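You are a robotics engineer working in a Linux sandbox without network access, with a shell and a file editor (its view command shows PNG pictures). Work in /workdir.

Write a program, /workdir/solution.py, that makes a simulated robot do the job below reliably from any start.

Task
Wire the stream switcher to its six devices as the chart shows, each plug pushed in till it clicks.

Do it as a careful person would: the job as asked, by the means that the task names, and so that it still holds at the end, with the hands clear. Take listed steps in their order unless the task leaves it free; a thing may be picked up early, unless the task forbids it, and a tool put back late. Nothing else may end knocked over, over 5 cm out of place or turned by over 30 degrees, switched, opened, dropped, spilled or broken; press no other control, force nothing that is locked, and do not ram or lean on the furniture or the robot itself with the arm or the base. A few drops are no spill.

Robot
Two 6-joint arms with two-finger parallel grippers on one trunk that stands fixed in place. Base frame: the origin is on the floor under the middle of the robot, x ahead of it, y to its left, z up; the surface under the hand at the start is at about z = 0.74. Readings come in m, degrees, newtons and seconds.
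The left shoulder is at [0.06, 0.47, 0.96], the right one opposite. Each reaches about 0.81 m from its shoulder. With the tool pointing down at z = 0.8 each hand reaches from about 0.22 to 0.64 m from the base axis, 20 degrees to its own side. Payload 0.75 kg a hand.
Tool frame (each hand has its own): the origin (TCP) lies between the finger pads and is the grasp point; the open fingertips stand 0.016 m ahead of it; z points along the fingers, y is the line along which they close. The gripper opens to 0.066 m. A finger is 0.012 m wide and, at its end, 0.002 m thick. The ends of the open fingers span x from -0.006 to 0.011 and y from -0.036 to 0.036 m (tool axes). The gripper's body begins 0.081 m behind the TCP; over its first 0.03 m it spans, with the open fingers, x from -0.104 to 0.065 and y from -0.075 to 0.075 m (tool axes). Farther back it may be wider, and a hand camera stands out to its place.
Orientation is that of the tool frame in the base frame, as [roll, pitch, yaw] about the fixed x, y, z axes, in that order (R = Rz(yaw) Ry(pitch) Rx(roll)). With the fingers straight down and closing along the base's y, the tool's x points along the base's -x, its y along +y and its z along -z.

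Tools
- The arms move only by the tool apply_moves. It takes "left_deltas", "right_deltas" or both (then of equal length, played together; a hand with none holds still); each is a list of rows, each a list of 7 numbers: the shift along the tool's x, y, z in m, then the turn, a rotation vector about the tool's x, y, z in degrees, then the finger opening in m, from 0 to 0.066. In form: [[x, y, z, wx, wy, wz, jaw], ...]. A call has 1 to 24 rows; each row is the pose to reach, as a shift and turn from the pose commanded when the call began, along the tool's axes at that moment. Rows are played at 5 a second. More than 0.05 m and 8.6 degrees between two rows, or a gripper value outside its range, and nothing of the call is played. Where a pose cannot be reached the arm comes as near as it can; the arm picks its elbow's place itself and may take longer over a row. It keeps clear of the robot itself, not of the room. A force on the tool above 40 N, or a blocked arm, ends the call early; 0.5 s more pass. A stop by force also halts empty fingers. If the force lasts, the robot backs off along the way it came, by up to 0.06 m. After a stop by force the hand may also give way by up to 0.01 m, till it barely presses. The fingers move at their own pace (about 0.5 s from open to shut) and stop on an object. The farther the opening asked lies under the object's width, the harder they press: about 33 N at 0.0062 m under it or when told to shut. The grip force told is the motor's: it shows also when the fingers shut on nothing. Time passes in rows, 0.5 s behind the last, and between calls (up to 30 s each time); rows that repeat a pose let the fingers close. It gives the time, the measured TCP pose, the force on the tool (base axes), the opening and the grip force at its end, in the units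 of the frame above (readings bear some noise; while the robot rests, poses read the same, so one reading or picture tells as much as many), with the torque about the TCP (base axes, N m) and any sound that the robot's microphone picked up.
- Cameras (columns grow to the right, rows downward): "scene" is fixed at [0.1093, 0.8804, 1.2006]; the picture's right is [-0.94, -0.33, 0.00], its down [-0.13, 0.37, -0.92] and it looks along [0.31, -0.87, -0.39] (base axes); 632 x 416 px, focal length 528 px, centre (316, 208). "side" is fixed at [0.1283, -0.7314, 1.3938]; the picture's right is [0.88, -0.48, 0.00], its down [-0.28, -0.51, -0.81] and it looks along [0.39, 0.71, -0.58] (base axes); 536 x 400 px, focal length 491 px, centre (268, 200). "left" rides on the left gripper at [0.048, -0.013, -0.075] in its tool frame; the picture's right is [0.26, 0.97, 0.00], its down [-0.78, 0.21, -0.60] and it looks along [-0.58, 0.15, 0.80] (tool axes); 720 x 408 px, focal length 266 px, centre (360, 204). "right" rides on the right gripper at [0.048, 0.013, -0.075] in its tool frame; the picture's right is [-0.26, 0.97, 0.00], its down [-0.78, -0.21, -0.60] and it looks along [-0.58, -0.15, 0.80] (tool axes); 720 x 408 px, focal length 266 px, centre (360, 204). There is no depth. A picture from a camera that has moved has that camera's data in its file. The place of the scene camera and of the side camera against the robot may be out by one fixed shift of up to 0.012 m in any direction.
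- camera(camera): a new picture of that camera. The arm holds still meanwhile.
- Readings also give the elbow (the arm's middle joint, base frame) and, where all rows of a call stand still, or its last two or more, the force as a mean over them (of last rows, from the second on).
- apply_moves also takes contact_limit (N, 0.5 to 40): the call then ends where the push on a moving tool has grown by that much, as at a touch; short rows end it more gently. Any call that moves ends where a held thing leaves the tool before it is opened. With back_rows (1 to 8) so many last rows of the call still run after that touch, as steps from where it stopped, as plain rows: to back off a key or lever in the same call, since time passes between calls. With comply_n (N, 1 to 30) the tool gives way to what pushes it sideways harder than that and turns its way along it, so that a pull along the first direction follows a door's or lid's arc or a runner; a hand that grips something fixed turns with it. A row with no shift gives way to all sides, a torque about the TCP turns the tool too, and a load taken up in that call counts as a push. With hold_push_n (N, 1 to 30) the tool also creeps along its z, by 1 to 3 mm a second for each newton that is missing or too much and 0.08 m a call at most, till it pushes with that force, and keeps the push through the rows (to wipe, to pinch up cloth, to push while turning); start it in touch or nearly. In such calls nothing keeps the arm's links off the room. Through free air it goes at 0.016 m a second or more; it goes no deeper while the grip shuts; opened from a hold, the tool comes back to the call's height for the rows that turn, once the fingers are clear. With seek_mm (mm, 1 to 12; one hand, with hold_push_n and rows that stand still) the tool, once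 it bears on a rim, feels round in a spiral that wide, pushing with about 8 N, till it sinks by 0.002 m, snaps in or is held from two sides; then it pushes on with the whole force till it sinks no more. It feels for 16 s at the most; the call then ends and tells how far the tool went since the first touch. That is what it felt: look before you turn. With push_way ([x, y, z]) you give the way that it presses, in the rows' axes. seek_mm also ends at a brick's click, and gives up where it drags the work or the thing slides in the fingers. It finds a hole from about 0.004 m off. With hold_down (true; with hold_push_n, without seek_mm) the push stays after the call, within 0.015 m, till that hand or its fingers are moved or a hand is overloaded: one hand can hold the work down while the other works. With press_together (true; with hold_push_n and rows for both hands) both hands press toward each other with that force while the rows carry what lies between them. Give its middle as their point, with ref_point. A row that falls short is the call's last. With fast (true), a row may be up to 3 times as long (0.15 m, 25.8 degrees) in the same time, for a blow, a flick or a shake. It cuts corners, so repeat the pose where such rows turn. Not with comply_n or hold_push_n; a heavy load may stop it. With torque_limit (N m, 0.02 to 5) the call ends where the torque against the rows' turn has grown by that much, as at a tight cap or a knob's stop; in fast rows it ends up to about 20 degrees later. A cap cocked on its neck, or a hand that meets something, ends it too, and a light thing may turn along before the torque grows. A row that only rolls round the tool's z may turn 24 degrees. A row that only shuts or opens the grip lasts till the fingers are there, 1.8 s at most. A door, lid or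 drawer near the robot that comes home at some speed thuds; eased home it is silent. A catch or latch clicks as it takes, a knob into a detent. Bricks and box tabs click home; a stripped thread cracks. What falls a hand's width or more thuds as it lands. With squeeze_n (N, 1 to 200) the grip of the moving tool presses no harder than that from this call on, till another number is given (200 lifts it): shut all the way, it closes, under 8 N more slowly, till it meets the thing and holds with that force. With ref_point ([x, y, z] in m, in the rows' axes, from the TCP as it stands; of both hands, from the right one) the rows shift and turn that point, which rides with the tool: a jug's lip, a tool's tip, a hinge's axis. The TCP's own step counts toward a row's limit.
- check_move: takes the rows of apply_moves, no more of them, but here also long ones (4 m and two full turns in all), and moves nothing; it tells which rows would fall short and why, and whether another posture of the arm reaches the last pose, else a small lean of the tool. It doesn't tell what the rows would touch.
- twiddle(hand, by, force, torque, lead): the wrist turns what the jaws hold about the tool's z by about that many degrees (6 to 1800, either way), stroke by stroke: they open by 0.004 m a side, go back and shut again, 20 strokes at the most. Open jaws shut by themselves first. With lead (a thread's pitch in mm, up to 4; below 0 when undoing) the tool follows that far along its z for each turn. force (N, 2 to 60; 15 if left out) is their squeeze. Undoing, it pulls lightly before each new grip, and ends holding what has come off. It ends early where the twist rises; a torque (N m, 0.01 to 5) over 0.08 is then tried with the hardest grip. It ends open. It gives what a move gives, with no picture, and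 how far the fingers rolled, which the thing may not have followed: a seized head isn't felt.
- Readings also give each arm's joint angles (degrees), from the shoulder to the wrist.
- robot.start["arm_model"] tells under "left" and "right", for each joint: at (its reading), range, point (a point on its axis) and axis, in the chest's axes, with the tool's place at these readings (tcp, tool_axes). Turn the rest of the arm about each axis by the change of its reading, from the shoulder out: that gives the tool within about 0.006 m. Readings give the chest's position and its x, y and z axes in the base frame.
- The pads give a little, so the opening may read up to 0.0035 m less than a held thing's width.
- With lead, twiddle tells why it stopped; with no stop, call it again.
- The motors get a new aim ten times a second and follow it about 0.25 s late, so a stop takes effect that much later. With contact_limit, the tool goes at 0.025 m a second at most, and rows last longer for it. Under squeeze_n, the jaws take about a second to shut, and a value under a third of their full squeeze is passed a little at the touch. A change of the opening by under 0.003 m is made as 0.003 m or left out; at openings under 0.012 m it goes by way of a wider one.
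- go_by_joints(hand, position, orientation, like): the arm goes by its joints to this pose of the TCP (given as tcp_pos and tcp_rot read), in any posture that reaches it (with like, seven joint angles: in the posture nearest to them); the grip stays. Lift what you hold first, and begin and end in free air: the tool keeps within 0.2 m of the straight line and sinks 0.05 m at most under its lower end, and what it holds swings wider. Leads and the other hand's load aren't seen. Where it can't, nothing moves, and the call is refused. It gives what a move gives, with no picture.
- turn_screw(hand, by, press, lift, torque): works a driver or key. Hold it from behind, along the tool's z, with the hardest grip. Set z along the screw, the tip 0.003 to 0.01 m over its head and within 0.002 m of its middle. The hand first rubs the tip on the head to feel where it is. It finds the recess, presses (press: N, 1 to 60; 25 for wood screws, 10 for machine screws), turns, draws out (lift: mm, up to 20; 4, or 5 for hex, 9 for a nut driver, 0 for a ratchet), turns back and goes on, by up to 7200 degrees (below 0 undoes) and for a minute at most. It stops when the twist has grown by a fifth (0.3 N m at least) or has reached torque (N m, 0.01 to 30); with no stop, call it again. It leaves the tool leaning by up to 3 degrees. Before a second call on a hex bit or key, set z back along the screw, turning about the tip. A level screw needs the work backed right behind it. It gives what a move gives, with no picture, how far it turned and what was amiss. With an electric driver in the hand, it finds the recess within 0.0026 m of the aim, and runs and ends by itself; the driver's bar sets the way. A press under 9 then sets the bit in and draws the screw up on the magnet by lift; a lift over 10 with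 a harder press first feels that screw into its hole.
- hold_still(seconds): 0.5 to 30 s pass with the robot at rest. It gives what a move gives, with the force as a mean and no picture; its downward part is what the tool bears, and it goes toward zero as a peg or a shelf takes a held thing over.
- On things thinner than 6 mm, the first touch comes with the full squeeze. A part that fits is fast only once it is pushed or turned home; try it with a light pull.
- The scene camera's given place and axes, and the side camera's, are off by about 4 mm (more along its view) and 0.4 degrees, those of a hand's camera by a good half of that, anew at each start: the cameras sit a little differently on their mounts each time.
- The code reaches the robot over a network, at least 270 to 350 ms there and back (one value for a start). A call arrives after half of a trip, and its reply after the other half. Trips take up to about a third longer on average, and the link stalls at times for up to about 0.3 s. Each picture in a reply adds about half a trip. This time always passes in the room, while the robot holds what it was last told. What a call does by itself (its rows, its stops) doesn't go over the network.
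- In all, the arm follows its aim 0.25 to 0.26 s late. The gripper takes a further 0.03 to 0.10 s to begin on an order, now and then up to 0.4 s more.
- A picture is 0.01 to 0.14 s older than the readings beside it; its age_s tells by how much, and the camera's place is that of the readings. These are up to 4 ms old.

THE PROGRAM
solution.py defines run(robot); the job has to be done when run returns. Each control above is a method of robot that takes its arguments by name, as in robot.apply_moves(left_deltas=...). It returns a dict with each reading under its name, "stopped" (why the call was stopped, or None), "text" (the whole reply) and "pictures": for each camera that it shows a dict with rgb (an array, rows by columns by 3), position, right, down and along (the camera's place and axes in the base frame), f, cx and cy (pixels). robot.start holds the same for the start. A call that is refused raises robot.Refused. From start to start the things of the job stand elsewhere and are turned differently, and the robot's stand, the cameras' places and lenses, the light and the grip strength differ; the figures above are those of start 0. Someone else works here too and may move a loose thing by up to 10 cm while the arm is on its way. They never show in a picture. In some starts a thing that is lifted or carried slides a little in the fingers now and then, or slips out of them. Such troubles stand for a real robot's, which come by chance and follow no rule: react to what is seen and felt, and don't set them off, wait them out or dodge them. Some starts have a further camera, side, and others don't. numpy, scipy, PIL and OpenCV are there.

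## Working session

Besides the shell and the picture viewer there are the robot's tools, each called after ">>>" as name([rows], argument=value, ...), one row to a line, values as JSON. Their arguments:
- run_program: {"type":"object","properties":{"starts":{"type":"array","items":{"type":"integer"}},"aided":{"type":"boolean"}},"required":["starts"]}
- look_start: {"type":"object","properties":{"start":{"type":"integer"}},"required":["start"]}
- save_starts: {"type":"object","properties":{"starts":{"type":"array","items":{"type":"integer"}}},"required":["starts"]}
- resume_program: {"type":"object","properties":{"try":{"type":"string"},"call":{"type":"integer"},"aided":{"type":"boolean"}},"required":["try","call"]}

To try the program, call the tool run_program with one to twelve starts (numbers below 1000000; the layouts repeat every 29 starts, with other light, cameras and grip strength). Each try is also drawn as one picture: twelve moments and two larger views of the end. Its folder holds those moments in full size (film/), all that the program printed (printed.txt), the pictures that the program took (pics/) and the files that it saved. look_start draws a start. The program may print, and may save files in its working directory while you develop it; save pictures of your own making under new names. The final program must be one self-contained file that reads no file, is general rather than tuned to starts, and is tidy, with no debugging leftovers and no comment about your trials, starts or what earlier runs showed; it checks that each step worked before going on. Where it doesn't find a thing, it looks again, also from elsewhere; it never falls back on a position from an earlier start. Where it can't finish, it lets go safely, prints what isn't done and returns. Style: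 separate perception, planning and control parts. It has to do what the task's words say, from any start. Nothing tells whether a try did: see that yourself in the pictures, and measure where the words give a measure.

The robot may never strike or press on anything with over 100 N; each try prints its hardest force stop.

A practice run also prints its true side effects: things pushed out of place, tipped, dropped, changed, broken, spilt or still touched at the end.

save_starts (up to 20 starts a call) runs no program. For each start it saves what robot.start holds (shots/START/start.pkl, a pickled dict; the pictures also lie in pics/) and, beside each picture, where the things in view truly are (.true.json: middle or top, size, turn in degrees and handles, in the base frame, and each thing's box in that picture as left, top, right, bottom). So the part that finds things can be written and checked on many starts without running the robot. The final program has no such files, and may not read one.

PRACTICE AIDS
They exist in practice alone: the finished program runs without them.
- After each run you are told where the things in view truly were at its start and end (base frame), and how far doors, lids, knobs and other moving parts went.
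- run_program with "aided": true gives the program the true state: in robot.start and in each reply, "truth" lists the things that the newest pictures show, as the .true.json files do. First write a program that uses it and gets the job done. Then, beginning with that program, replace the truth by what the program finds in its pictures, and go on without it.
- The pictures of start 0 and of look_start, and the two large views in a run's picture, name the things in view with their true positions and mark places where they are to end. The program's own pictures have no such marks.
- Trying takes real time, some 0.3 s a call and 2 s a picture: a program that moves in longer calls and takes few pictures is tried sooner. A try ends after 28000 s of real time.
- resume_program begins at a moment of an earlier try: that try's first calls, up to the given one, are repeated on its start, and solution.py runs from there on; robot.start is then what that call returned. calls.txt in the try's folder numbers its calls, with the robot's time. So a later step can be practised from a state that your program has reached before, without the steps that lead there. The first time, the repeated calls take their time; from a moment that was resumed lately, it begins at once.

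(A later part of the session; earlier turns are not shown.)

>>> run_program(starts=[36,43,44,45,46,47,48,49,50,51,52,54])

```text
start 36: the program ran to its end; ended at 1195 s after 823 calls; force stops 0; side effects: none; picture: runs/020_start36/film.png
truly, at the start (base frame, m): yellow lead middle [0.327, 0.189, 0.743]; yellow plug middle [0.451, 0.211, 0.746], turned -96.0 degrees; yellow plug middle [0.445, 0.142, 0.746], turned -96.0 degrees; red lead middle [0.374, -0.187, 0.743]; red plug middle [0.452, -0.09, 0.746], turned -55.0 degrees; red plug middle [0.492, -0.147, 0.746], turned -55.0 degrees; purple lead middle [0.283, 0.264, 0.745]; purple plug middle [0.398, 0.334, 0.747], turned -73.0 degrees; purple plug middle [0.418, 0.266, 0.747], turned -75.0 degrees; white lead middle [0.357, -0.043, 0.743]; white plug middle [0.455, 0.035, 0.746], turned -68.0 degrees; white plug middle [0.481, -0.03, 0.746], turned -68.0 degrees; blue lead middle [0.355, -0.37, 0.743]; blue plug middle [0.481, -0.388, 0.746], turned -114.0 degrees; blue plug middle [0.453, -0.452, 0.746], turned -114.0 degrees; green lead middle [0.326, -0.264, 0.745]
truly, at the end (base frame, m): yellow lead middle [0.443, 0.191, 0.751]; yellow plug middle [0.549, 0.334, 0.763], turned -89.0 degrees; yellow plug middle [0.534, 0.046, 0.764], turned -91.0 degrees; red lead middle [0.429, 0.112, 0.753]; red plug middle [0.542, 0.23, 0.764], turned -91.0 degrees; red plug middle [0.532, 0.003, 0.764], turned -91.0 degrees; purple lead middle [0.424, 0.048, 0.749]; purple plug middle [0.557, 0.13, 0.764], turned -90.0 degrees; purple plug middle [0.543, -0.039, 0.764], turned -90.0 degrees; white lead middle [0.425, -0.174, 0.75]; white plug middle [0.532, -0.081, 0.764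], turned -90.0 degrees; white plug middle [0.547, -0.264, 0.764], turned -92.0 degrees; blue lead middle [0.433, -0.243, 0.752]; blue plug middle [0.535, -0.123, 0.764], turned -89.0 degrees; blue plug middle [0.548, -0.37, 0.764], turned -93.0 degrees; green lead middle [0.45, -0.326, 0.756]

start 43: the program ran to its end; ended at 1322 s after 850 calls; force stops 0; side effects: none; picture: runs/020_start43/film.png
truly, at the start (base frame, m): yellow lead middle [0.385, 0.126, 0.743]; yellow plug middle [0.503, 0.172, 0.746], turned -85.0 degrees; yellow plug middle [0.509, 0.103, 0.746], turned -85.0 degrees; red lead middle [0.313, -0.054, 0.744]; red plug middle [0.428, -0.083, 0.746], turned -119.0 degrees; red plug middle [0.405, -0.143, 0.746], turned -121.0 degrees; purple lead middle [0.36, 0.342, 0.743]; purple plug middle [0.494, 0.351, 0.747], turned -101.0 degrees; purple plug middle [0.48, 0.283, 0.747], turned -101.0 degrees; white lead middle [0.33, 0.027, 0.744]; white plug middle [0.458, 0.052, 0.746], turned -92.0 degrees; white plug middle [0.44, -0.018, 0.746], turned -93.0 degrees; blue lead middle [0.266, -0.384, 0.742]; blue plug middle [0.393, -0.376, 0.746], turned -102.0 degrees; blue plug middle [0.378, -0.444, 0.746], turned -102.0 degrees; green lead middle [0.306, -0.282, 0.743]
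truly, at the end (base frame, m): yellow lead middle [0.444, 0.191, 0.75]; yellow plug middle [0.549, 0.335, 0.763], turned -90.0 degrees; yellow plug middle [0.534, 0.045, 0.764], turned -91.0 degrees; red lead middle [0.449, 0.078, 0.756]; red plug middle [0.542, 0.229, 0.764], turned -88.0 degrees; red plug middle [0.532, 0.002, 0.764], turned -88.0 degrees; purple lead middle [0.425, 0.051, 0.749]; purple plug middle [0.558, 0.13, 0.764], turned -90.0 degrees; purple plug middle [0.543, -0.039, 0.764], turned -90.0 degrees; white lead middle [0.443, -0.13, 0.754]; white plug middle [0.532, -0.079, 0.764], turned -95.0 degrees; white plug middle [0.547, -0.263, 0.764], turned -94.0 degrees; blue lead middle [0.434, -0.251, 0.751]; blue plug middle [0.535, -0.123, 0.764], turned -90.0 degrees; blue plug middle [0.549, -0.375, 0.764], turned -91.0 degrees; green lead middle [0.443, -0.316, 0.751]

start 44: the program ran to its end; ended at 1272 s after 825 calls; force stops 0; side effects: none; picture: runs/020_start44/film.png
truly, at the start (base frame, m): yellow lead middle [0.332, 0.247, 0.743]; yellow plug middle [0.454, 0.278, 0.746], turned -92.0 degrees; yellow plug middle [0.452, 0.208, 0.746], turned -92.0 degrees; red lead middle [0.318, -0.056, 0.744]; red plug middle [0.42, 0.026, 0.746], turned -61.0 degrees; red plug middle [0.438, -0.051, 0.747], turned -67.0 degrees; purple lead middle [0.359, 0.398, 0.743]; purple plug middle [0.494, 0.402, 0.747], turned -103.0 degrees; purple plug middle [0.477, 0.334, 0.747], turned -103.0 degrees; white lead middle [0.328, 0.1, 0.743]; white plug middle [0.442, 0.151, 0.746], turned -82.0 degrees; white plug middle [0.452, 0.082, 0.746], turned -82.0 degrees; blue lead middle [0.309, -0.258, 0.743];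 blue plug middle [0.43, -0.286, 0.746], turned -117.0 degrees; blue plug middle [0.404, -0.344, 0.746], turned -119.0 degrees; green lead middle [0.331, -0.127, 0.744]
truly, at the end (base frame, m): yellow lead middle [0.444, 0.29, 0.75]; yellow plug middle [0.549, 0.434, 0.763], turned -89.0 degrees; yellow plug middle [0.534, 0.144, 0.764], turned -91.0 degrees; red lead middle [0.429, 0.216, 0.753]; red plug middle [0.541, 0.329, 0.764], turned -88.0 degrees; red plug middle [0.532, 0.101, 0.764], turned -90.0 degrees; purple lead middle [0.425, 0.15, 0.751]; purple plug middle [0.558, 0.23, 0.764], turned -90.0 degrees; purple plug middle [0.543, 0.059, 0.764], turned -90.0 degrees; white lead middle [0.425, -0.066, 0.75]; white plug middle [0.532, 0.016, 0.763], turned -88.0 degrees; white plug middle [0.547, -0.165, 0.764], turned -92.0 degrees; blue lead middle [0.44, -0.169, 0.753]; blue plug middle [0.535, -0.025, 0.764], turned -89.0 degrees; blue plug middle [0.549, -0.275, 0.764], turned -90.0 degrees; green lead middle [0.444, -0.213, 0.754]

start 45: the program ran to its end; ended at 1074 s after 739 calls; force stops 0; side effects: none; picture: runs/020_start45/film.png
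truly, at the start (base frame, m): yellow lead middle [0.367, 0.203, 0.743]; yellow plug middle [0.449, 0.299, 0.746], turned -57.0 degrees; yellow plug middle [0.488, 0.241, 0.746], turned -56.0 degrees; red lead middle [0.337, -0.003, 0.743]; red plug middle [0.461, 0.002, 0.746], turned -104.0 degrees; red plug middle [0.444, -0.066, 0.746], turned -104.0 degrees; purple lead middle [0.273, 0.367, 0.743]; purple plug middle [0.391, 0.431, 0.747], turned -76.0 degrees; purple plug middle [0.407, 0.363, 0.747], turned -76.0 degrees; white lead middle [0.339, 0.145, 0.744]; white plug middle [0.46, 0.18, 0.747], turned -89.0 degrees; white plug middle [0.458, 0.108, 0.746], turned -89.0 degrees; blue lead middle [0.39, -0.345, 0.743]; blue plug middle [0.473, -0.249, 0.746], turned -57.0 degrees; blue plug middle [0.511, -0.307, 0.746], turned -57.0 degrees; green lead middle [0.38, -0.152, 0.743]
truly, at the end (base frame, m): yellow lead middle [0.44, 0.298, 0.751]; yellow plug middle [0.549, 0.435, 0.764], turned -89.0 degrees; yellow plug middle [0.534, 0.158, 0.764], turned -91.0 degrees; red lead middle [0.426, 0.219, 0.752]; red plug middle [0.541, 0.329, 0.763], turned -89.0 degrees; red plug middle [0.532, 0.116, 0.764], turned -91.0 degrees; purple lead middle [0.423, 0.156, 0.75]; purple plug middle [0.557, 0.23, 0.764], turned -90.0 degrees; purple plug middle [0.543, 0.074, 0.764], turned -90.0 degrees; white lead middle [0.427, -0.064, 0.75]; white plug middle [0.532, 0.031, 0.764], turned -89.0 degrees; white plug middle [0.547, -0.164, 0.764], turned -92.0 degrees; blue lead middle [0.437, -0.146, 0.752]; blue plug middle [0.535, -0.011, 0.764], turned -90.0 degrees; blue plug middle [0.549, -0.274, 0.764], turned -91.0 degrees; green lead middle [0.448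, -0.209, 0.752]

start 46: the program ran to its end; ended at 1272 s after 846 calls; force stops 0; side effects: none; picture: runs/020_start46/film.png
truly, at the start (base frame, m): yellow lead middle [0.378, 0.236, 0.743]; yellow plug middle [0.489, 0.296, 0.746], turned -78.0 degrees; yellow plug middle [0.504, 0.227, 0.746], turned -78.0 degrees; red lead middle [0.304, -0.03, 0.743]; red plug middle [0.416, 0.025, 0.746], turned -80.0 degrees; red plug middle [0.428, -0.044, 0.746], turned -80.0 degrees; purple lead middle [0.306, 0.425, 0.743]; purple plug middle [0.44, 0.438, 0.747], turned -99.0 degrees; purple plug middle [0.428, 0.369, 0.747], turned -99.0 degrees; white lead middle [0.36, 0.123, 0.743]; white plug middle [0.474, 0.173, 0.746], turned -83.0 degrees; white plug middle [0.483, 0.104, 0.746], turned -83.0 degrees; blue lead middle [0.306, -0.283, 0.743]; blue plug middle [0.426, -0.243, 0.746], turned -87.0 degrees; blue plug middle [0.43, -0.313, 0.746], turned -87.0 degrees; green lead middle [0.303, -0.107, 0.745]
truly, at the end (base frame, m): yellow lead middle [0.441, 0.294, 0.75]; yellow plug middle [0.549, 0.434, 0.763], turned -88.0 degrees; yellow plug middle [0.534, 0.153, 0.764], turned -91.0 degrees; red lead middle [0.426, 0.215, 0.752]; red plug middle [0.542, 0.329, 0.764], turned -88.0 degrees; red plug middle [0.532, 0.11, 0.764], turned -91.0 degrees; purple lead middle [0.424, 0.154, 0.751]; purple plug middle [0.558, 0.23, 0.764], turned -90.0 degrees; purple plug middle [0.543, 0.068, 0.764], turned -90.0 degrees; white lead middle [0.426, -0.068, 0.751]; white plug middle [0.532, 0.026, 0.764], turned -89.0 degrees; white plug middle [0.547, -0.164, 0.764], turned -92.0 degrees; blue lead middle [0.436, -0.15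, 0.752]; blue plug middle [0.535, -0.016, 0.764], turned -89.0 degrees; blue plug middle [0.549, -0.275, 0.764], turned -91.0 degrees; green lead middle [0.451, -0.219, 0.753]

start 47: the program ran to its end; ended at 1045 s after 730 calls; force stops 0; side effects: none; picture: runs/020_start47/film.png
truly, at the start (base frame, m): yellow lead middle [0.33, 0.188, 0.745]; yellow plug middle [0.412, 0.275, 0.746], turned -63.0 degrees; yellow plug middle [0.456, 0.224, 0.747], turned -63.0 degrees; red lead middle [0.357, -0.039, 0.743]; red plug middle [0.474, 0.004, 0.746], turned -86.0 degrees; red plug middle [0.479, -0.066, 0.746], turned -86.0 degrees; purple lead middle [0.315, 0.389, 0.743]; purple plug middle [0.449, 0.394, 0.747], turned -103.0 degrees; purple plug middle [0.433, 0.325, 0.747], turned -103.0 degrees; white lead middle [0.34, 0.168, 0.743]; white plug middle [0.467, 0.145, 0.746], turned -119.0 degrees; white plug middle [0.426, 0.083, 0.746], turned -113.0 degrees; blue lead middle [0.373, -0.279, 0.743]; blue plug middle [0.498, -0.257, 0.746], turned -96.0 degrees; blue plug middle [0.491, -0.327, 0.746], turned -96.0 degrees; green lead middle [0.366, -0.174, 0.743]
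truly, at the end (base frame, m): yellow lead middle [0.444, 0.291, 0.75]; yellow plug middle [0.549, 0.434, 0.763], turned -89.0 degrees; yellow plug middle [0.534, 0.145, 0.764], turned -90.0 degrees; red lead middle [0.427, 0.217, 0.752]; red plug middle [0.542, 0.329, 0.764], turned -88.0 degrees; red plug middle [0.532, 0.104, 0.764], turned -92.0 degrees; purple lead middle [0.424, 0.151, 0.751]; purple plug middle [0.558, 0.231, 0.764], turned -90.0 degrees; purple plug middle [0.543, 0.061, 0.764], turned -90.0 degrees; white lead middle [0.424, -0.075, 0.75]; white plug middle [0.532, 0.018, 0.764], turned -88.0 degrees; white plug middle [0.547, -0.164, 0.764], turned -94.0 degrees; blue lead middle [0.434, -0.154, 0.752]; blue plug middle [0.535, -0.023, 0.764], turned -89.0 degrees; blue plug middle [0.549, -0.275, 0.764], turned -91.0 degrees; green lead middle [0.443, -0.215, 0.751]

start 48: the program ran to its end; ended at 1083 s after 756 calls; force stops 0; side effects: none; picture: runs/020_start48/film.png
truly, at the start (base frame, m): yellow lead middle [0.326, 0.274, 0.743]; yellow plug middle [0.452, 0.266, 0.746], turned -110.0 degrees; yellow plug middle [0.428, 0.2, 0.746], turned -110.0 degrees; red lead middle [0.34, -0.095, 0.743]; red plug middle [0.425, -0.005, 0.746], turned -58.0 degrees; red plug middle [0.461, -0.065, 0.746], turned -61.0 degrees; purple lead middle [0.371, 0.43, 0.743]; purple plug middle [0.503, 0.403, 0.747], turned -116.0 degrees; purple plug middle [0.472, 0.341, 0.747], turned -116.0 degrees; white lead middle [0.349, 0.022, 0.743]; white plug middle [0.429, 0.117, 0.746], turned -56.0 degrees; white plug middle [0.469, 0.059, 0.746], turned -57.0 degrees; blue lead middle [0.254, -0.246, 0.742];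 blue plug middle [0.381, -0.244, 0.747], turned -104.0 degrees; blue plug middle [0.361, -0.313, 0.746], turned -106.0 degrees; green lead middle [0.37, -0.22, 0.743]
truly, at the end (base frame, m): yellow lead middle [0.468, 0.25, 0.76]; yellow plug middle [0.544, 0.428, 0.764], turned -78.0 degrees; yellow plug middle [0.534, 0.144, 0.763], turned -88.0 degrees; red lead middle [0.475, 0.177, 0.763]; red plug middle [0.542, 0.329, 0.764], turned 92.0 degrees; red plug middle [0.532, 0.104, 0.764], turned 88.0 degrees; purple lead middle [0.426, 0.16, 0.755]; purple plug middle [0.558, 0.227, 0.764], turned -90.0 degrees; purple plug middle [0.543, 0.061, 0.764], turned -91.0 degrees; white lead middle [0.454, -0.022, 0.757]; white plug middle [0.532, 0.019, 0.764], turned -90.0 degrees; white plug middle [0.547, -0.162, 0.764], turned -96.0 degrees; blue lead middle [0.435, -0.153, 0.751]; blue plug middle [0.535, -0.023, 0.764], turned -90.0 degrees; blue plug middle [0.549, -0.274, 0.764], turned -91.0 degrees; green lead middle [0.461, -0.237, 0.755]

start 49: the program ran to its end; ended at 1159 s after 821 calls; force stops 0; side effects: none; picture: runs/020_start49/film.png
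truly, at the start (base frame, m): yellow lead middle [0.31, 0.13, 0.743]; yellow plug middle [0.399, 0.219, 0.746], turned -60.0 degrees; yellow plug middle [0.434, 0.158, 0.746], turned -61.0 degrees; red lead middle [0.266, -0.098, 0.743]; red plug middle [0.366, -0.023, 0.746], turned -69.0 degrees; red plug middle [0.391, -0.089, 0.746], turned -69.0 degrees; purple lead middle [0.32, 0.397, 0.743]; purple plug middle [0.455, 0.396, 0.747], turned -105.0 degrees; purple plug middle [0.436, 0.328, 0.747], turned -105.0 degrees; white lead middle [0.287, 0.014, 0.743]; white plug middle [0.381, 0.091, 0.746], turned -64.0 degrees; white plug middle [0.412, 0.033, 0.746], turned -69.0 degrees; blue lead middle [0.298, -0.275, 0.744]; blue plug middle [0.42, -0.311, 0.746], turned -123.0 degrees; blue plug middle [0.382, -0.37, 0.746], turned -123.0 degrees; green lead middle [0.261, -0.214, 0.743]
truly, at the end (base frame, m): yellow lead middle [0.394, 0.241, 0.75]; yellow plug middle [0.499, 0.384, 0.764], turned -89.0 degrees; yellow plug middle [0.484, 0.096, 0.764], turned -91.0 degrees; red lead middle [0.378, 0.162, 0.752]; red plug middle [0.492, 0.28, 0.763], turned -89.0 degrees; red plug middle [0.482, 0.053, 0.764], turned -91.0 degrees; purple lead middle [0.374, 0.102, 0.751]; purple plug middle [0.507, 0.182, 0.764], turned -91.0 degrees; purple plug middle [0.492, 0.011, 0.764], turned -90.0 degrees; white lead middle [0.367, -0.111, 0.751]; white plug middle [0.482, -0.031, 0.764], turned -90.0 degrees; white plug middle [0.484, -0.2, 0.764], turned -101.0 degrees; blue lead middle [0.41, -0.207, 0.756]; blue plug middle [0.499, -0.324, 0.764], turned -92.0 degrees; blue plug middle [0.485, -0.074, 0.764], turned -89.0 degrees; green lead middle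 [0.397, -0.264, 0.754]

start 50: the program ran to its end; ended at 1040 s after 745 calls; force stops 0; side effects: none; picture: runs/020_start50/film.png
truly, at the start (base frame, m): yellow lead middle [0.33, 0.177, 0.743]; yellow plug middle [0.448, 0.221, 0.746], turned -85.0 degrees; yellow plug middle [0.454, 0.151, 0.746], turned -85.0 degrees; red lead middle [0.316, -0.104, 0.743]; red plug middle [0.427, -0.047, 0.746], turned -79.0 degrees; red plug middle [0.44, -0.116, 0.746], turned -79.0 degrees; purple lead middle [0.279, 0.285, 0.743]; purple plug middle [0.383, 0.37, 0.747], turned -66.0 degrees; purple plug middle [0.411, 0.306, 0.747], turned -66.0 degrees; white lead middle [0.28, 0.042, 0.743]; white plug middle [0.376, 0.121, 0.746], turned -67.0 degrees; white plug middle [0.404, 0.057, 0.746], turned -67.0 degrees; blue lead middle [0.329, -0.459, 0.743]; blue plug middle [0.416, -0.366, 0.746], turned -59.0 degrees; blue plug middle [0.452, -0.426, 0.746], turned -59.0 degrees; green lead middle [0.321, -0.298, 0.743]
truly, at the end (base frame, m): yellow lead middle [0.396, 0.244, 0.75]; yellow plug middle [0.499, 0.392, 0.763], turned -88.0 degrees; yellow plug middle [0.484, 0.095, 0.764], turned -91.0 degrees; red lead middle [0.383, 0.158, 0.752]; red plug middle [0.492, 0.28, 0.764], turned -90.0 degrees; red plug middle [0.482, 0.053, 0.764], turned -90.0 degrees; purple lead middle [0.373, 0.098, 0.751]; purple plug middle [0.507, 0.175, 0.764], turned -90.0 degrees; purple plug middle [0.493, 0.011, 0.764], turned -90.0 degrees; white lead middle [0.374, -0.122, 0.749]; white plug middle [0.482, -0.031, 0.764], turned -89.0 degrees; white plug middle [0.496, -0.213, 0.763], turned -95.0 degrees; blue lead middle [0.384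, -0.201, 0.753]; blue plug middle [0.485, -0.073, 0.764], turned -89.0 degrees; blue plug middle [0.499, -0.324, 0.764], turned -91.0 degrees; green lead middle [0.393, -0.265, 0.751]

start 51: the program ran to its end; ended at 1133 s after 761 calls; force stops 0; side effects: none; picture: runs/020_start51/film.png
truly, at the start (base frame, m): yellow lead middle [0.361, 0.172, 0.743]; yellow plug middle [0.493, 0.175, 0.746], turned -119.0 degrees; yellow plug middle [0.459, 0.114, 0.746], turned -119.0 degrees; red lead middle [0.292, -0.155, 0.744]; red plug middle [0.409, -0.085, 0.746], turned -69.0 degrees; red plug middle [0.407, -0.172, 0.746], turned -76.0 degrees; purple lead middle [0.299, 0.256, 0.743]; purple plug middle [0.429, 0.292, 0.747], turned -89.0 degrees; purple plug middle [0.429, 0.222, 0.747], turned -89.0 degrees; white lead middle [0.355, 0.015, 0.743]; white plug middle [0.47, 0.063, 0.746], turned -83.0 degrees; white plug middle [0.478, -0.006, 0.746], turned -83.0 degrees; blue lead middle [0.3, -0.394, 0.743]; blue plug middle [0.421, -0.356, 0.746], turned -89.0 degrees; blue plug middle [0.423, -0.426, 0.746], turned -89.0 degrees; green lead middle [0.356, -0.232, 0.743]
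truly, at the end (base frame, m): yellow lead middle [0.446, 0.189, 0.751]; yellow plug middle [0.549, 0.338, 0.764], turned -90.0 degrees; yellow plug middle [0.534, 0.046, 0.764], turned -91.0 degrees; red lead middle [0.43, 0.108, 0.753]; red plug middle [0.542, 0.229, 0.764], turned -89.0 degrees; red plug middle [0.532, 0.003, 0.764], turned -91.0 degrees; purple lead middle [0.424, 0.05, 0.751]; purple plug middle [0.558, 0.13, 0.764], turned -90.0 degrees; purple plug middle [0.543, -0.039, 0.764], turned -90.0 degrees; white lead middle [0.424, -0.173, 0.75]; white plug middle [0.532, -0.082, 0.764], turned -88.0 degrees; white plug middle [0.547, -0.264, 0.764], turned -94.0 degrees; blue lead middle [0.435, -0.254, 0.752]; blue plug middle [0.535, -0.123, 0.764], turned -90.0 degrees; blue plug middle [0.55, -0.375, 0.764], turned -91.0 degrees; green lead middle [0.446, -0.32, 0.752]

start 52: the program ran to its end; ended at 2010 s after 1335 calls; force stops 0; side effects: none; picture: runs/020_start52/film.png
truly, at the start (base frame, m): yellow lead middle [0.276, 0.179, 0.743]; yellow plug middle [0.359, 0.274, 0.746], turned -57.0 degrees; yellow plug middle [0.398, 0.216, 0.746], turned -57.0 degrees; red lead middle [0.268, -0.069, 0.744]; red plug middle [0.372, 0.001, 0.746], turned -72.0 degrees; red plug middle [0.391, -0.061, 0.746], turned -71.0 degrees; purple lead middle [0.301, 0.5, 0.743]; purple plug middle [0.428, 0.456, 0.747], turned -124.0 degrees; purple plug middle [0.389, 0.398, 0.747], turned -124.0 degrees; white lead middle [0.255, 0.102, 0.745]; white plug middle [0.372, 0.143, 0.747], turned -89.0 degrees; white plug middle [0.377, 0.072, 0.746], turned -86.0 degrees; blue lead middle [0.285, -0.339, 0.743]; blue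 plug middle [0.385, -0.26, 0.746], turned -68.0 degrees; blue plug middle [0.411, -0.325, 0.746], turned -68.0 degrees; green lead middle [0.294, -0.145, 0.744]
truly, at the end (base frame, m): yellow lead middle [0.393, 0.293, 0.75]; yellow plug middle [0.499, 0.434, 0.764], turned -89.0 degrees; yellow plug middle [0.484, 0.149, 0.764], turned -91.0 degrees; red lead middle [0.434, 0.136, 0.768]; red plug middle [0.491, 0.327, 0.764], turned -83.0 degrees; red plug middle [0.372, -0.029, 0.755], turned -14.0 degrees; purple lead middle [0.374, 0.149, 0.751]; purple plug middle [0.508, 0.23, 0.764], turned -90.0 degrees; purple plug middle [0.493, 0.064, 0.764], turned -90.0 degrees; white lead middle [0.375, -0.077, 0.749]; white plug middle [0.482, 0.021, 0.763], turned -88.0 degrees; white plug middle [0.497, -0.164, 0.763], turned -92.0 degrees; blue lead middle [0.402, -0.151, 0.767]; blue plug middle [0.499, -0.274, 0.764], turned -91.0 degrees; blue plug middle [0.485, -0.02, 0.764], turned -89.0 degrees; green lead middle [0.423, -0.184, 0.761]
Not done: the red lead is not clicked into the switcher.

start 54: the program ran to its end; ended at 11606 s after 7557 calls; force stops 11, the hardest at 51 N; side effects: stream yellow lead is still touched; picture: runs/020_start54/film.png
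truly, at the start (base frame, m): yellow lead middle [0.317, 0.286, 0.744]; yellow plug middle [0.415, 0.365, 0.746], turned -65.0 degrees; yellow plug middle [0.444, 0.302, 0.747], turned -70.0 degrees; red lead middle [0.3, 0.095, 0.743]; red plug middle [0.419, 0.132, 0.746], turned -89.0 degrees; red plug middle [0.42, 0.062, 0.746], turned -89.0 degrees; purple lead middle [0.322, 0.503, 0.743]; purple plug middle [0.455, 0.516, 0.747], turned -99.0 degrees; purple plug middle [0.444, 0.447, 0.747], turned -99.0 degrees; white lead middle [0.334, 0.223, 0.744]; white plug middle [0.451, 0.252, 0.746], turned -90.0 degrees; white plug middle [0.455, 0.183, 0.746], turned -93.0 degrees; blue lead middle [0.31, -0.155, 0.743]; blue plug middle [0.437, -0.145, 0.746], turned -101.0 degrees; blue plug middle [0.423, -0.213, 0.746], turned -101.0 degrees; green lead middle [0.307, -0.049, 0.743]
truly, at the end (base frame, m): yellow lead middle [0.315, 0.361, 0.763]; yellow plug middle [0.493, 0.489, 0.764], turned -58.0 degrees; yellow plug middle [0.208, 0.246, 0.777], turned -86.0 degrees; red lead middle [0.342, 0.361, 0.75]; red plug middle [0.541, 0.432, 0.764], turned -86.0 degrees; red plug middle [0.237, 0.23, 0.679], turned -173.0 degrees; purple lead middle [0.309, 0.283, 0.748]; purple plug middle [0.518, 0.358, 0.764], turned -97.0 degrees; purple plug middle [0.224, 0.163, 0.764], turned -77.0 degrees; white lead middle [0.229, 0.228, 0.65]; white plug middle [0.216, 0.266, 0.615], turned -85.0 degrees; white plug middle [0.228, 0.229, 0.477], turned -86.0 degrees; blue lead middle [0.346, -0.057, 0.752]; blue plug middle [0.265, 0.082, 0.769], turned -71.0 degrees; blue plug middle [0.544, -0.152, 0.764], turned -104.0 degrees; green lead middle [0.384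, -0.112, 0.748]
Not done: the yellow lead is not clicked into the switcher.
Not done: the red lead is not clicked into the switcher.
Not done: the purple lead is not clicked into the switcher.
Not done: the purple lead is not clicked into the mic.
Not done: the white lead is not clicked into the switcher.
Not done: the white lead is not clicked into the monitor.
Not done: the blue lead is not clicked into the switcher.
Not done: the green lead is not clicked into the switcher.
```

```bash
cd /workdir; cat dev/sum.sh; dev/sum.sh 020_start54 | head -c 9000
```

```text
#!/bin/bash
# summary of runs; -b: only lines with trouble
python3 - "$@" <<'P'
import sys,re,glob,os
args=sys.argv[1:]; brief='-b' in args
for pat in [a for a in args if a!='-b']:
  for d in sorted(glob.glob(f'/workdir/runs/{pat}*' if '_' not in pat else f'/workdir/runs/{pat}')):
    out=[]; line=''; gaps=[]; real=''
    for l in open(d+'/dbg.txt'):
        l=l.rstrip()
        if l.startswith('=='): out.append(line); line=l[3:].replace(' s1.00','').replace(' gap7','').replace(' pull0','').replace(' back18','').replace(' lean31','')+'|'
        elif l.startswith('   lined'): line+=' '+l.split()[1].replace('.0','').replace('-0','0')
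        elif 'snap' in l or 'heard: click' in l: m=re.search(r'F\[(.*?)\]',l); line+=' SNAP'+(f"{sum(float(x)**2 for x in m.group(1).split(','))**.5:.0f}" if m else '')
        elif 'pop' in l or 'thud' in l: line+=' POP' if 'pop' in l else ' THUD'
        elif l.startswith('!!'): line+=' '+re.sub(r"stopped in row \d+ \(\w+ hand\): ",'STOP ',l)[:62]
        elif l.startswith('??'):
            m=re.search(r'#(\d+) (\w+) (\w) \[ *(-?[\d.]+)',l)
            gaps.append(f"{m.group(3)}{m.group(4)}" if m else '('+' '.join(l.split()[1:])+')')
        elif l.startswith(('real','Traceback')): real+=' '+l
    out.append(line)
    print('#####',os.path.basename(d),f"snaps {sum(o.count('SNAP') for o in out)} steps {len(out)-1}",real)
    for o in out:
        if o and (not brief or '!!' in o or 'POP' in o or 'THUD' in o or o.count(' h')>1 or 'drag' in o): print(o)
    print('  gaps',' '.join(gaps))
P
##### 020_start54 snaps 15 steps 114  real 21130 cpu 2174 calls 7557
#61 spot b(448,-210,-11) z746 r b(502,-201,0)|
#79 switcher g(456,-31,-9) z746 s0.98 l| h0 SNAP13
#132 power g(446,-106,-29) z746 r| h0 h0.5 SNAP24
#218 spot r(441,138,2) z745 l r(508,74,0)|
#237 spot r(488,77,-12) z746 l gap4 r(508,75,0)|
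#255 spot w(476,188,-2) z747 s0.97 l w(417,-12,0)|
#276 monitor w(419,-20,-37) z746 r lean25| h0 SNAP10
#330 drag w(437,224,58) z746 s0.00 l lean25 back0 gap2 w(346,200,7)|
#345 switcher w(376,244,55) z746 s0.98 l gap2| h0 SNAP19
#389 spot y(411,252,97) z746 l y(501,235,0)|
#410 spot y(342,292,86) z746 l y(502,292,0)|
#429 spot y(477,303,50) z746 l y(517,296,0)|
#447 spot y(504,307,44) z746 l y(502,289,0)|
#465 switcher p(449,452,-9) z747 s0.98 l lean13| h0 SNAP18
#510 mic p(433,453,68) z747 s0.91 l lean25| h0 SNAP6
#550 switcher y(514,244,58) z747 l| h0 SNAP16
#589 router y(477,295,40) z746 l lean22| h0 SNAP26
#630 camera r(501,71,-6) z746 s0.93 l lean22 back12 gap4| POP h0 SNAP17 !! #701 search red True
#701 drag r(354,302,-74) z746 s0.00 l lean10 back0 gap2 r(354,372,-45)|
#714 switcher r(472,177,-67) z746 s0.93 l lean28 pull32| !! #723 lies over !! #725 lies over !! #727 lies over !! #727 another lead is caught between the fingers
#734 spot w(507,299,32) z746 s0.97 l w(498,135,0)|
#753 drag r(387,252,-55) z746 s0.00 l lean10 back0 r(320,234,8)|
#766 switcher r(386,183,-61) z747 l lean22 back12 gap2| !! #775 something is in the fingers' way
#779 switcher r(381,178,-66) z746 l lean22 gap4| h0 SNAP22
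#836 switcher w(405,106,-91) z745 s0.84 l lean28 back24| h0 SNAP19
#903 drag w(493,75,-49) z746 s0.00 l lean25 back0 w(363,75,0)| !! #911 the fingers do not hold the cord
#919 drag w(496,80,-52) z746 s0.00 l lean25 back0 w(428,12,18)| !! #926 the fingers do not hold the cord
#931 drag w(498,82,-48) z746 s0.00 l lean25 back0 w(431,149,-23)| !! #938 the fingers do not hold the cord
#943 drag w(494,93,-43) z746 s0.00 l lean25 back0 w(364,93,0)| !! #950 the fingers do not hold the cord
#955 drag w(505,86,-35) z746 s0.00 l lean25 back0 w(375,86,0)| !! #962 the fingers do not hold the cord
#967 drag w(496,92,-42) z746 s0.00 l lean25 back0 w(404,0,23)| !! #974 the fingers do not hold the cord
#979 drag w(497,94,-39) z746 s0.00 l lean25 back0 w(430,161,-23)| !! #986 the fingers do not hold the cord
#991 drag w(495,99,-36) z746 s0.00 l lean25 back0 w(370,133,-7)| !! #998 the fingers do not hold the cord
#1004 speaker b(501,-202,-0) z746 r| h0 SNAP18
#1047 spot b(485,-121,4) z746 r b(451,37,0)|
#1067 spot b(462,36,49) z746 s0.74 r lean37 back24 gap2 pull23 b(450,64,0)|
#1092 switcher b(466,57,54) z746 s0.94 l lean13| !! #1108 lies over !! #1110 lies over !! #1112 lies over !! #1112 another lead is caught between the fingers !! #1118 out of reach !! #1119 out of reach !! #1120 out of reach
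#1122 spot b(465,39,52) z746 s0.78 r back28 gap2 pull23 b(450,59,0)|
#1146 switcher b(465,59,53) z746 s0.97 l lean13 back24 gap2 pull40| !! #1160 the fingers do not hold the plug by its sides !! #1163 out of reach !! #1164 out of reach
#1166 switcher b(482,80,56) z746 l lean19 gap4| h0 SNAP28
#1210 drag w(472,106,3) z746 s0.00 l lean25 back0 w(360,41,15)| !! #1218 the fingers do not hold the cord
#1223 drag w(478,107,-0) z746 s0.00 l lean25 back0 w(387,15,23)| !! #1231 the fingers do not hold the cord
#1236 drag w(484,102,-34) z746 s0.00 l lean25 back0 w(392,194,-23)| !! #1244 the fingers do not hold the cord
#1249 drag w(484,103,-34) z746 s0.00 l lean25 back0 w(372,168,-15)| POP
#1279 switcher g(497,72,-11) z763 l gap5| !! #1355 STOP the force on the tool passed its limit at 40 N ( !! #1388 search purple True
#1388 drag p(519,189,3) z747 s0.00 l lean25 back0 gap4 p(393,155,7)| !! #1395 STOP the held thing left the tool; the commanded pose
#1399 switcher p(557,193,2) z748 s0.81 l gap2| !! #1415 the plug or its socket cannot be made out
#1424 switcher p(470,177,10) z749 s0.90 l back12 gap2| !! #1428 the plug is not where it was seen
#1432 switcher p(467,176,9) z750 s0.94 l lean25 back12 gap2| !! #1436 the plug is not where it was seen
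#1440 drag p(406,169,1) z747 s0.00 l lean25 back0 p(336,169,0)| POP !! #1510 search yellow True
#1510 spot w(510,322,9) z744 s0.66 l back28 gap2 pull11 w(513,231,0)| !! #1520 STOP the force on the tool passed its limit at 48 N ( !! #1524 no route y(424,263,4) 47 !! #1526 no aside w(506,240,-172) !! #1526 no aside w(505,318,7) !! #1526 no route y(429,267,5) 48
#1528 spot w(506,317,5) z745 s0.87 l gap2 w(498,231,0)| !! #1538 STOP the force on the tool passed its limit at 49 N ( !! #1542 no aside r(484,266,-172) !! #1542 no route y(425,264,5) 48
#1544 spot y(425,267,4) z750 l y(454,305,0)| !! #1559 STOP the force on the tool passed its limit at 40 N ( !! #1561 STOP the force on the tool passed its limit at 45 N (
#1568 switcher r(456,251,-0) z750 s0.98 l lean34| !! #1570 the plug sticks in a socket
#1574 switcher r(462,255,-1) z749 s0.97 l back24 gap2 pull21| !! #1578 the plug sticks in a socket
#1582 drag r(398,256,-1) z746 s0.00 l lean25 back0 gap2 r(353,256,0)| POP !! #1618 no aside r(436,223,-22)
#1618 drag p(383,215,4) z747 s0.00 l lean25 back0 p(334,166,23)| !! #1625 the fingers do not hold the cord !! #1630 no aside r(441,223,-22)
#1630 switcher p(437,213,-2) z748 s0.88 l back28 gap2 pull37| !! #1634 the plug sticks in a socket !! #1638 no aside r(440,223,-22)
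#1638 drag p(383,215,-2) z747 s0.00 l lean25 back0 p(313,215,0)| !! #1646 the fingers do not hold the cord
#1653 spot b(433,99,40) z746 s0.95 l back28 gap2 pull44 b(419,139,0)| !! #1662 something is in the fingers' way
#1666 spot w(408,28,-58) z746 s0.96 l lean25 gap4 w(441,15,0)|
#1684 switcher b(438,86,26) z746 s0.91 l back24 gap2 pull32| !! #1693 something is in the fingers' way
#1697 drag b(385,27,59) z746 s0.00 r lean25 back0 b(273,-38,15)| POP
#1734 spot g(330,55,55) z746 s0.74 l back12 gap2 g(420,46,0)|
#1755 spot g(413,60,19) z748 s0.95 l back12 g(420,38,0)|
#1778 switcher b(335,29,49) z746 l| h0 !! #1886 STOP the arm was blocked; the commanded pose is now t !! #1899 STOP the arm was blocked; the commanded pose is now t !! #1901 left in [12.8 -0.8 -1.2][ 0.1  0.3 -0.1]
#1907 switcher b(531,96,26) z763 l gap5| SNAP15 !! #1937 no route g(501,-13,-20) 43 !! #1939 no route g(500,-13,-19) 55 !! #1941 no route g(500,-13,-19) 52
#1943 switcher y(468,249,23) z749 l lean25| !! #1959 the plug or its socket cannot be made out !! #1962 STOP the force on the tool passed its limit at 45 N (
#1967 switcher y(402,280,9) z749 l lean37| POP !! #1982 the plug or its socket cannot be made out
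#2029 switcher y(392,296,62) z747 l back24| !! #2044 the plug or its socket cannot be made out
#2052 drag y(361,277,49) z746 s0.00 l lean25 back0 y(318,265,7)|
#2065 drag y(382,283,65) z746 s0.00 l lean40 back0 gap4 y(343,260,15)|
#2078 switcher y(397,280,23) z747 l lean25 back24| h0 SNAP14 !! #2127 search red True
#2127 drag r(337,240,-40) z746 s0.00 l lean10 back0 gap2 r(314,279,-30)|
#2140 drag r(320,272,-37) z746 s0.00 l lean10 back0 r(320,402,-45)| !! #2149 out of reach !! #2153 no aside w(396,230,-9)
#2153 drag r(344,340,-38) z746 s0.00 l lean10 back0 r(333,384,-38)| !! #2168 no aside w(396,228,-10) !! #2168 no aside p(383,272,-16)
#2168 switcher r(387,338,-41) z746 l lean13 gap2 pull8| !! #2174 STOP the force on the tool passed its limit at 51 N (
#2180 drag r(310,405,-41) z746 s0.00 l lean0 back0 gap2 r(266,393,7)|
#2195 spot w(394,217,-9) z748 l w(392,206,0)| !! #2197 the plug is not where it was seen
#2201 switcher r(378,324,-39) z746 l lean13 back24 gap4| !! #2220 the plug or its socket cannot be made out !! #2228 no aside p(391,270,-7)
#2228 switcher r(344,204,-47) z746 l lean13 gap4| !! #2244 the plug or its socket cannot be made out !! #2253 no aside p(390,270,-6)
#2253 switcher r(355,192,-37) z746 l lean16 back24| !! #2268 the plug or its socket cannot be made out !! #2276 no aside p(387,266,-5)
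#2276 switcher r(353,192,-39) z746 l lean16| POP !! #2291 the plug or its socket cannot be made out
#2322 drag g(452,5,-24) z746 s0.00 l lean40 back0 g(407,5,0)|
#2337 switcher g(463,-5,-10) z746 l| !! #2355 the plug or its socket cannot be made out
#2363 switcher g(426,70,18) z748 l lean37| !! #2379 the plug or its socket cannot be made out
#2387 switcher g(429,69,18) z748 s0.97 l back24| !! #2406 the plug or its socket cannot be made out
#2415 switcher g(431,71,17) z748 s0.97 l lean25 back24| !! #2423 the fingers do not hold the plug by its sides
#2428 switcher g(435,66,15) z748 l lean37 back24| !! #2445 the plug or its socket cannot be made out
#2453 switcher g(430,72,17) z748 l| !! #2470 the plug or its socket cannot be made out
#2480 spot w(325,81,-69) z745 s0.96 l lean22 w(396,147,0)| !! #2492 STOP the force on the tool passed its limit at 41 N ( !! #2493 STOP the force on the tool passed its limit at 45 N (
#2500 switcher b(401,180,-4) z747 l gap2 pull12| !! #2504 the plug sticks in a socket
#2510 switcher b(400,176,-4) z747 l lean25 gap2 pull13| !! #2526 the plug or its sock
```

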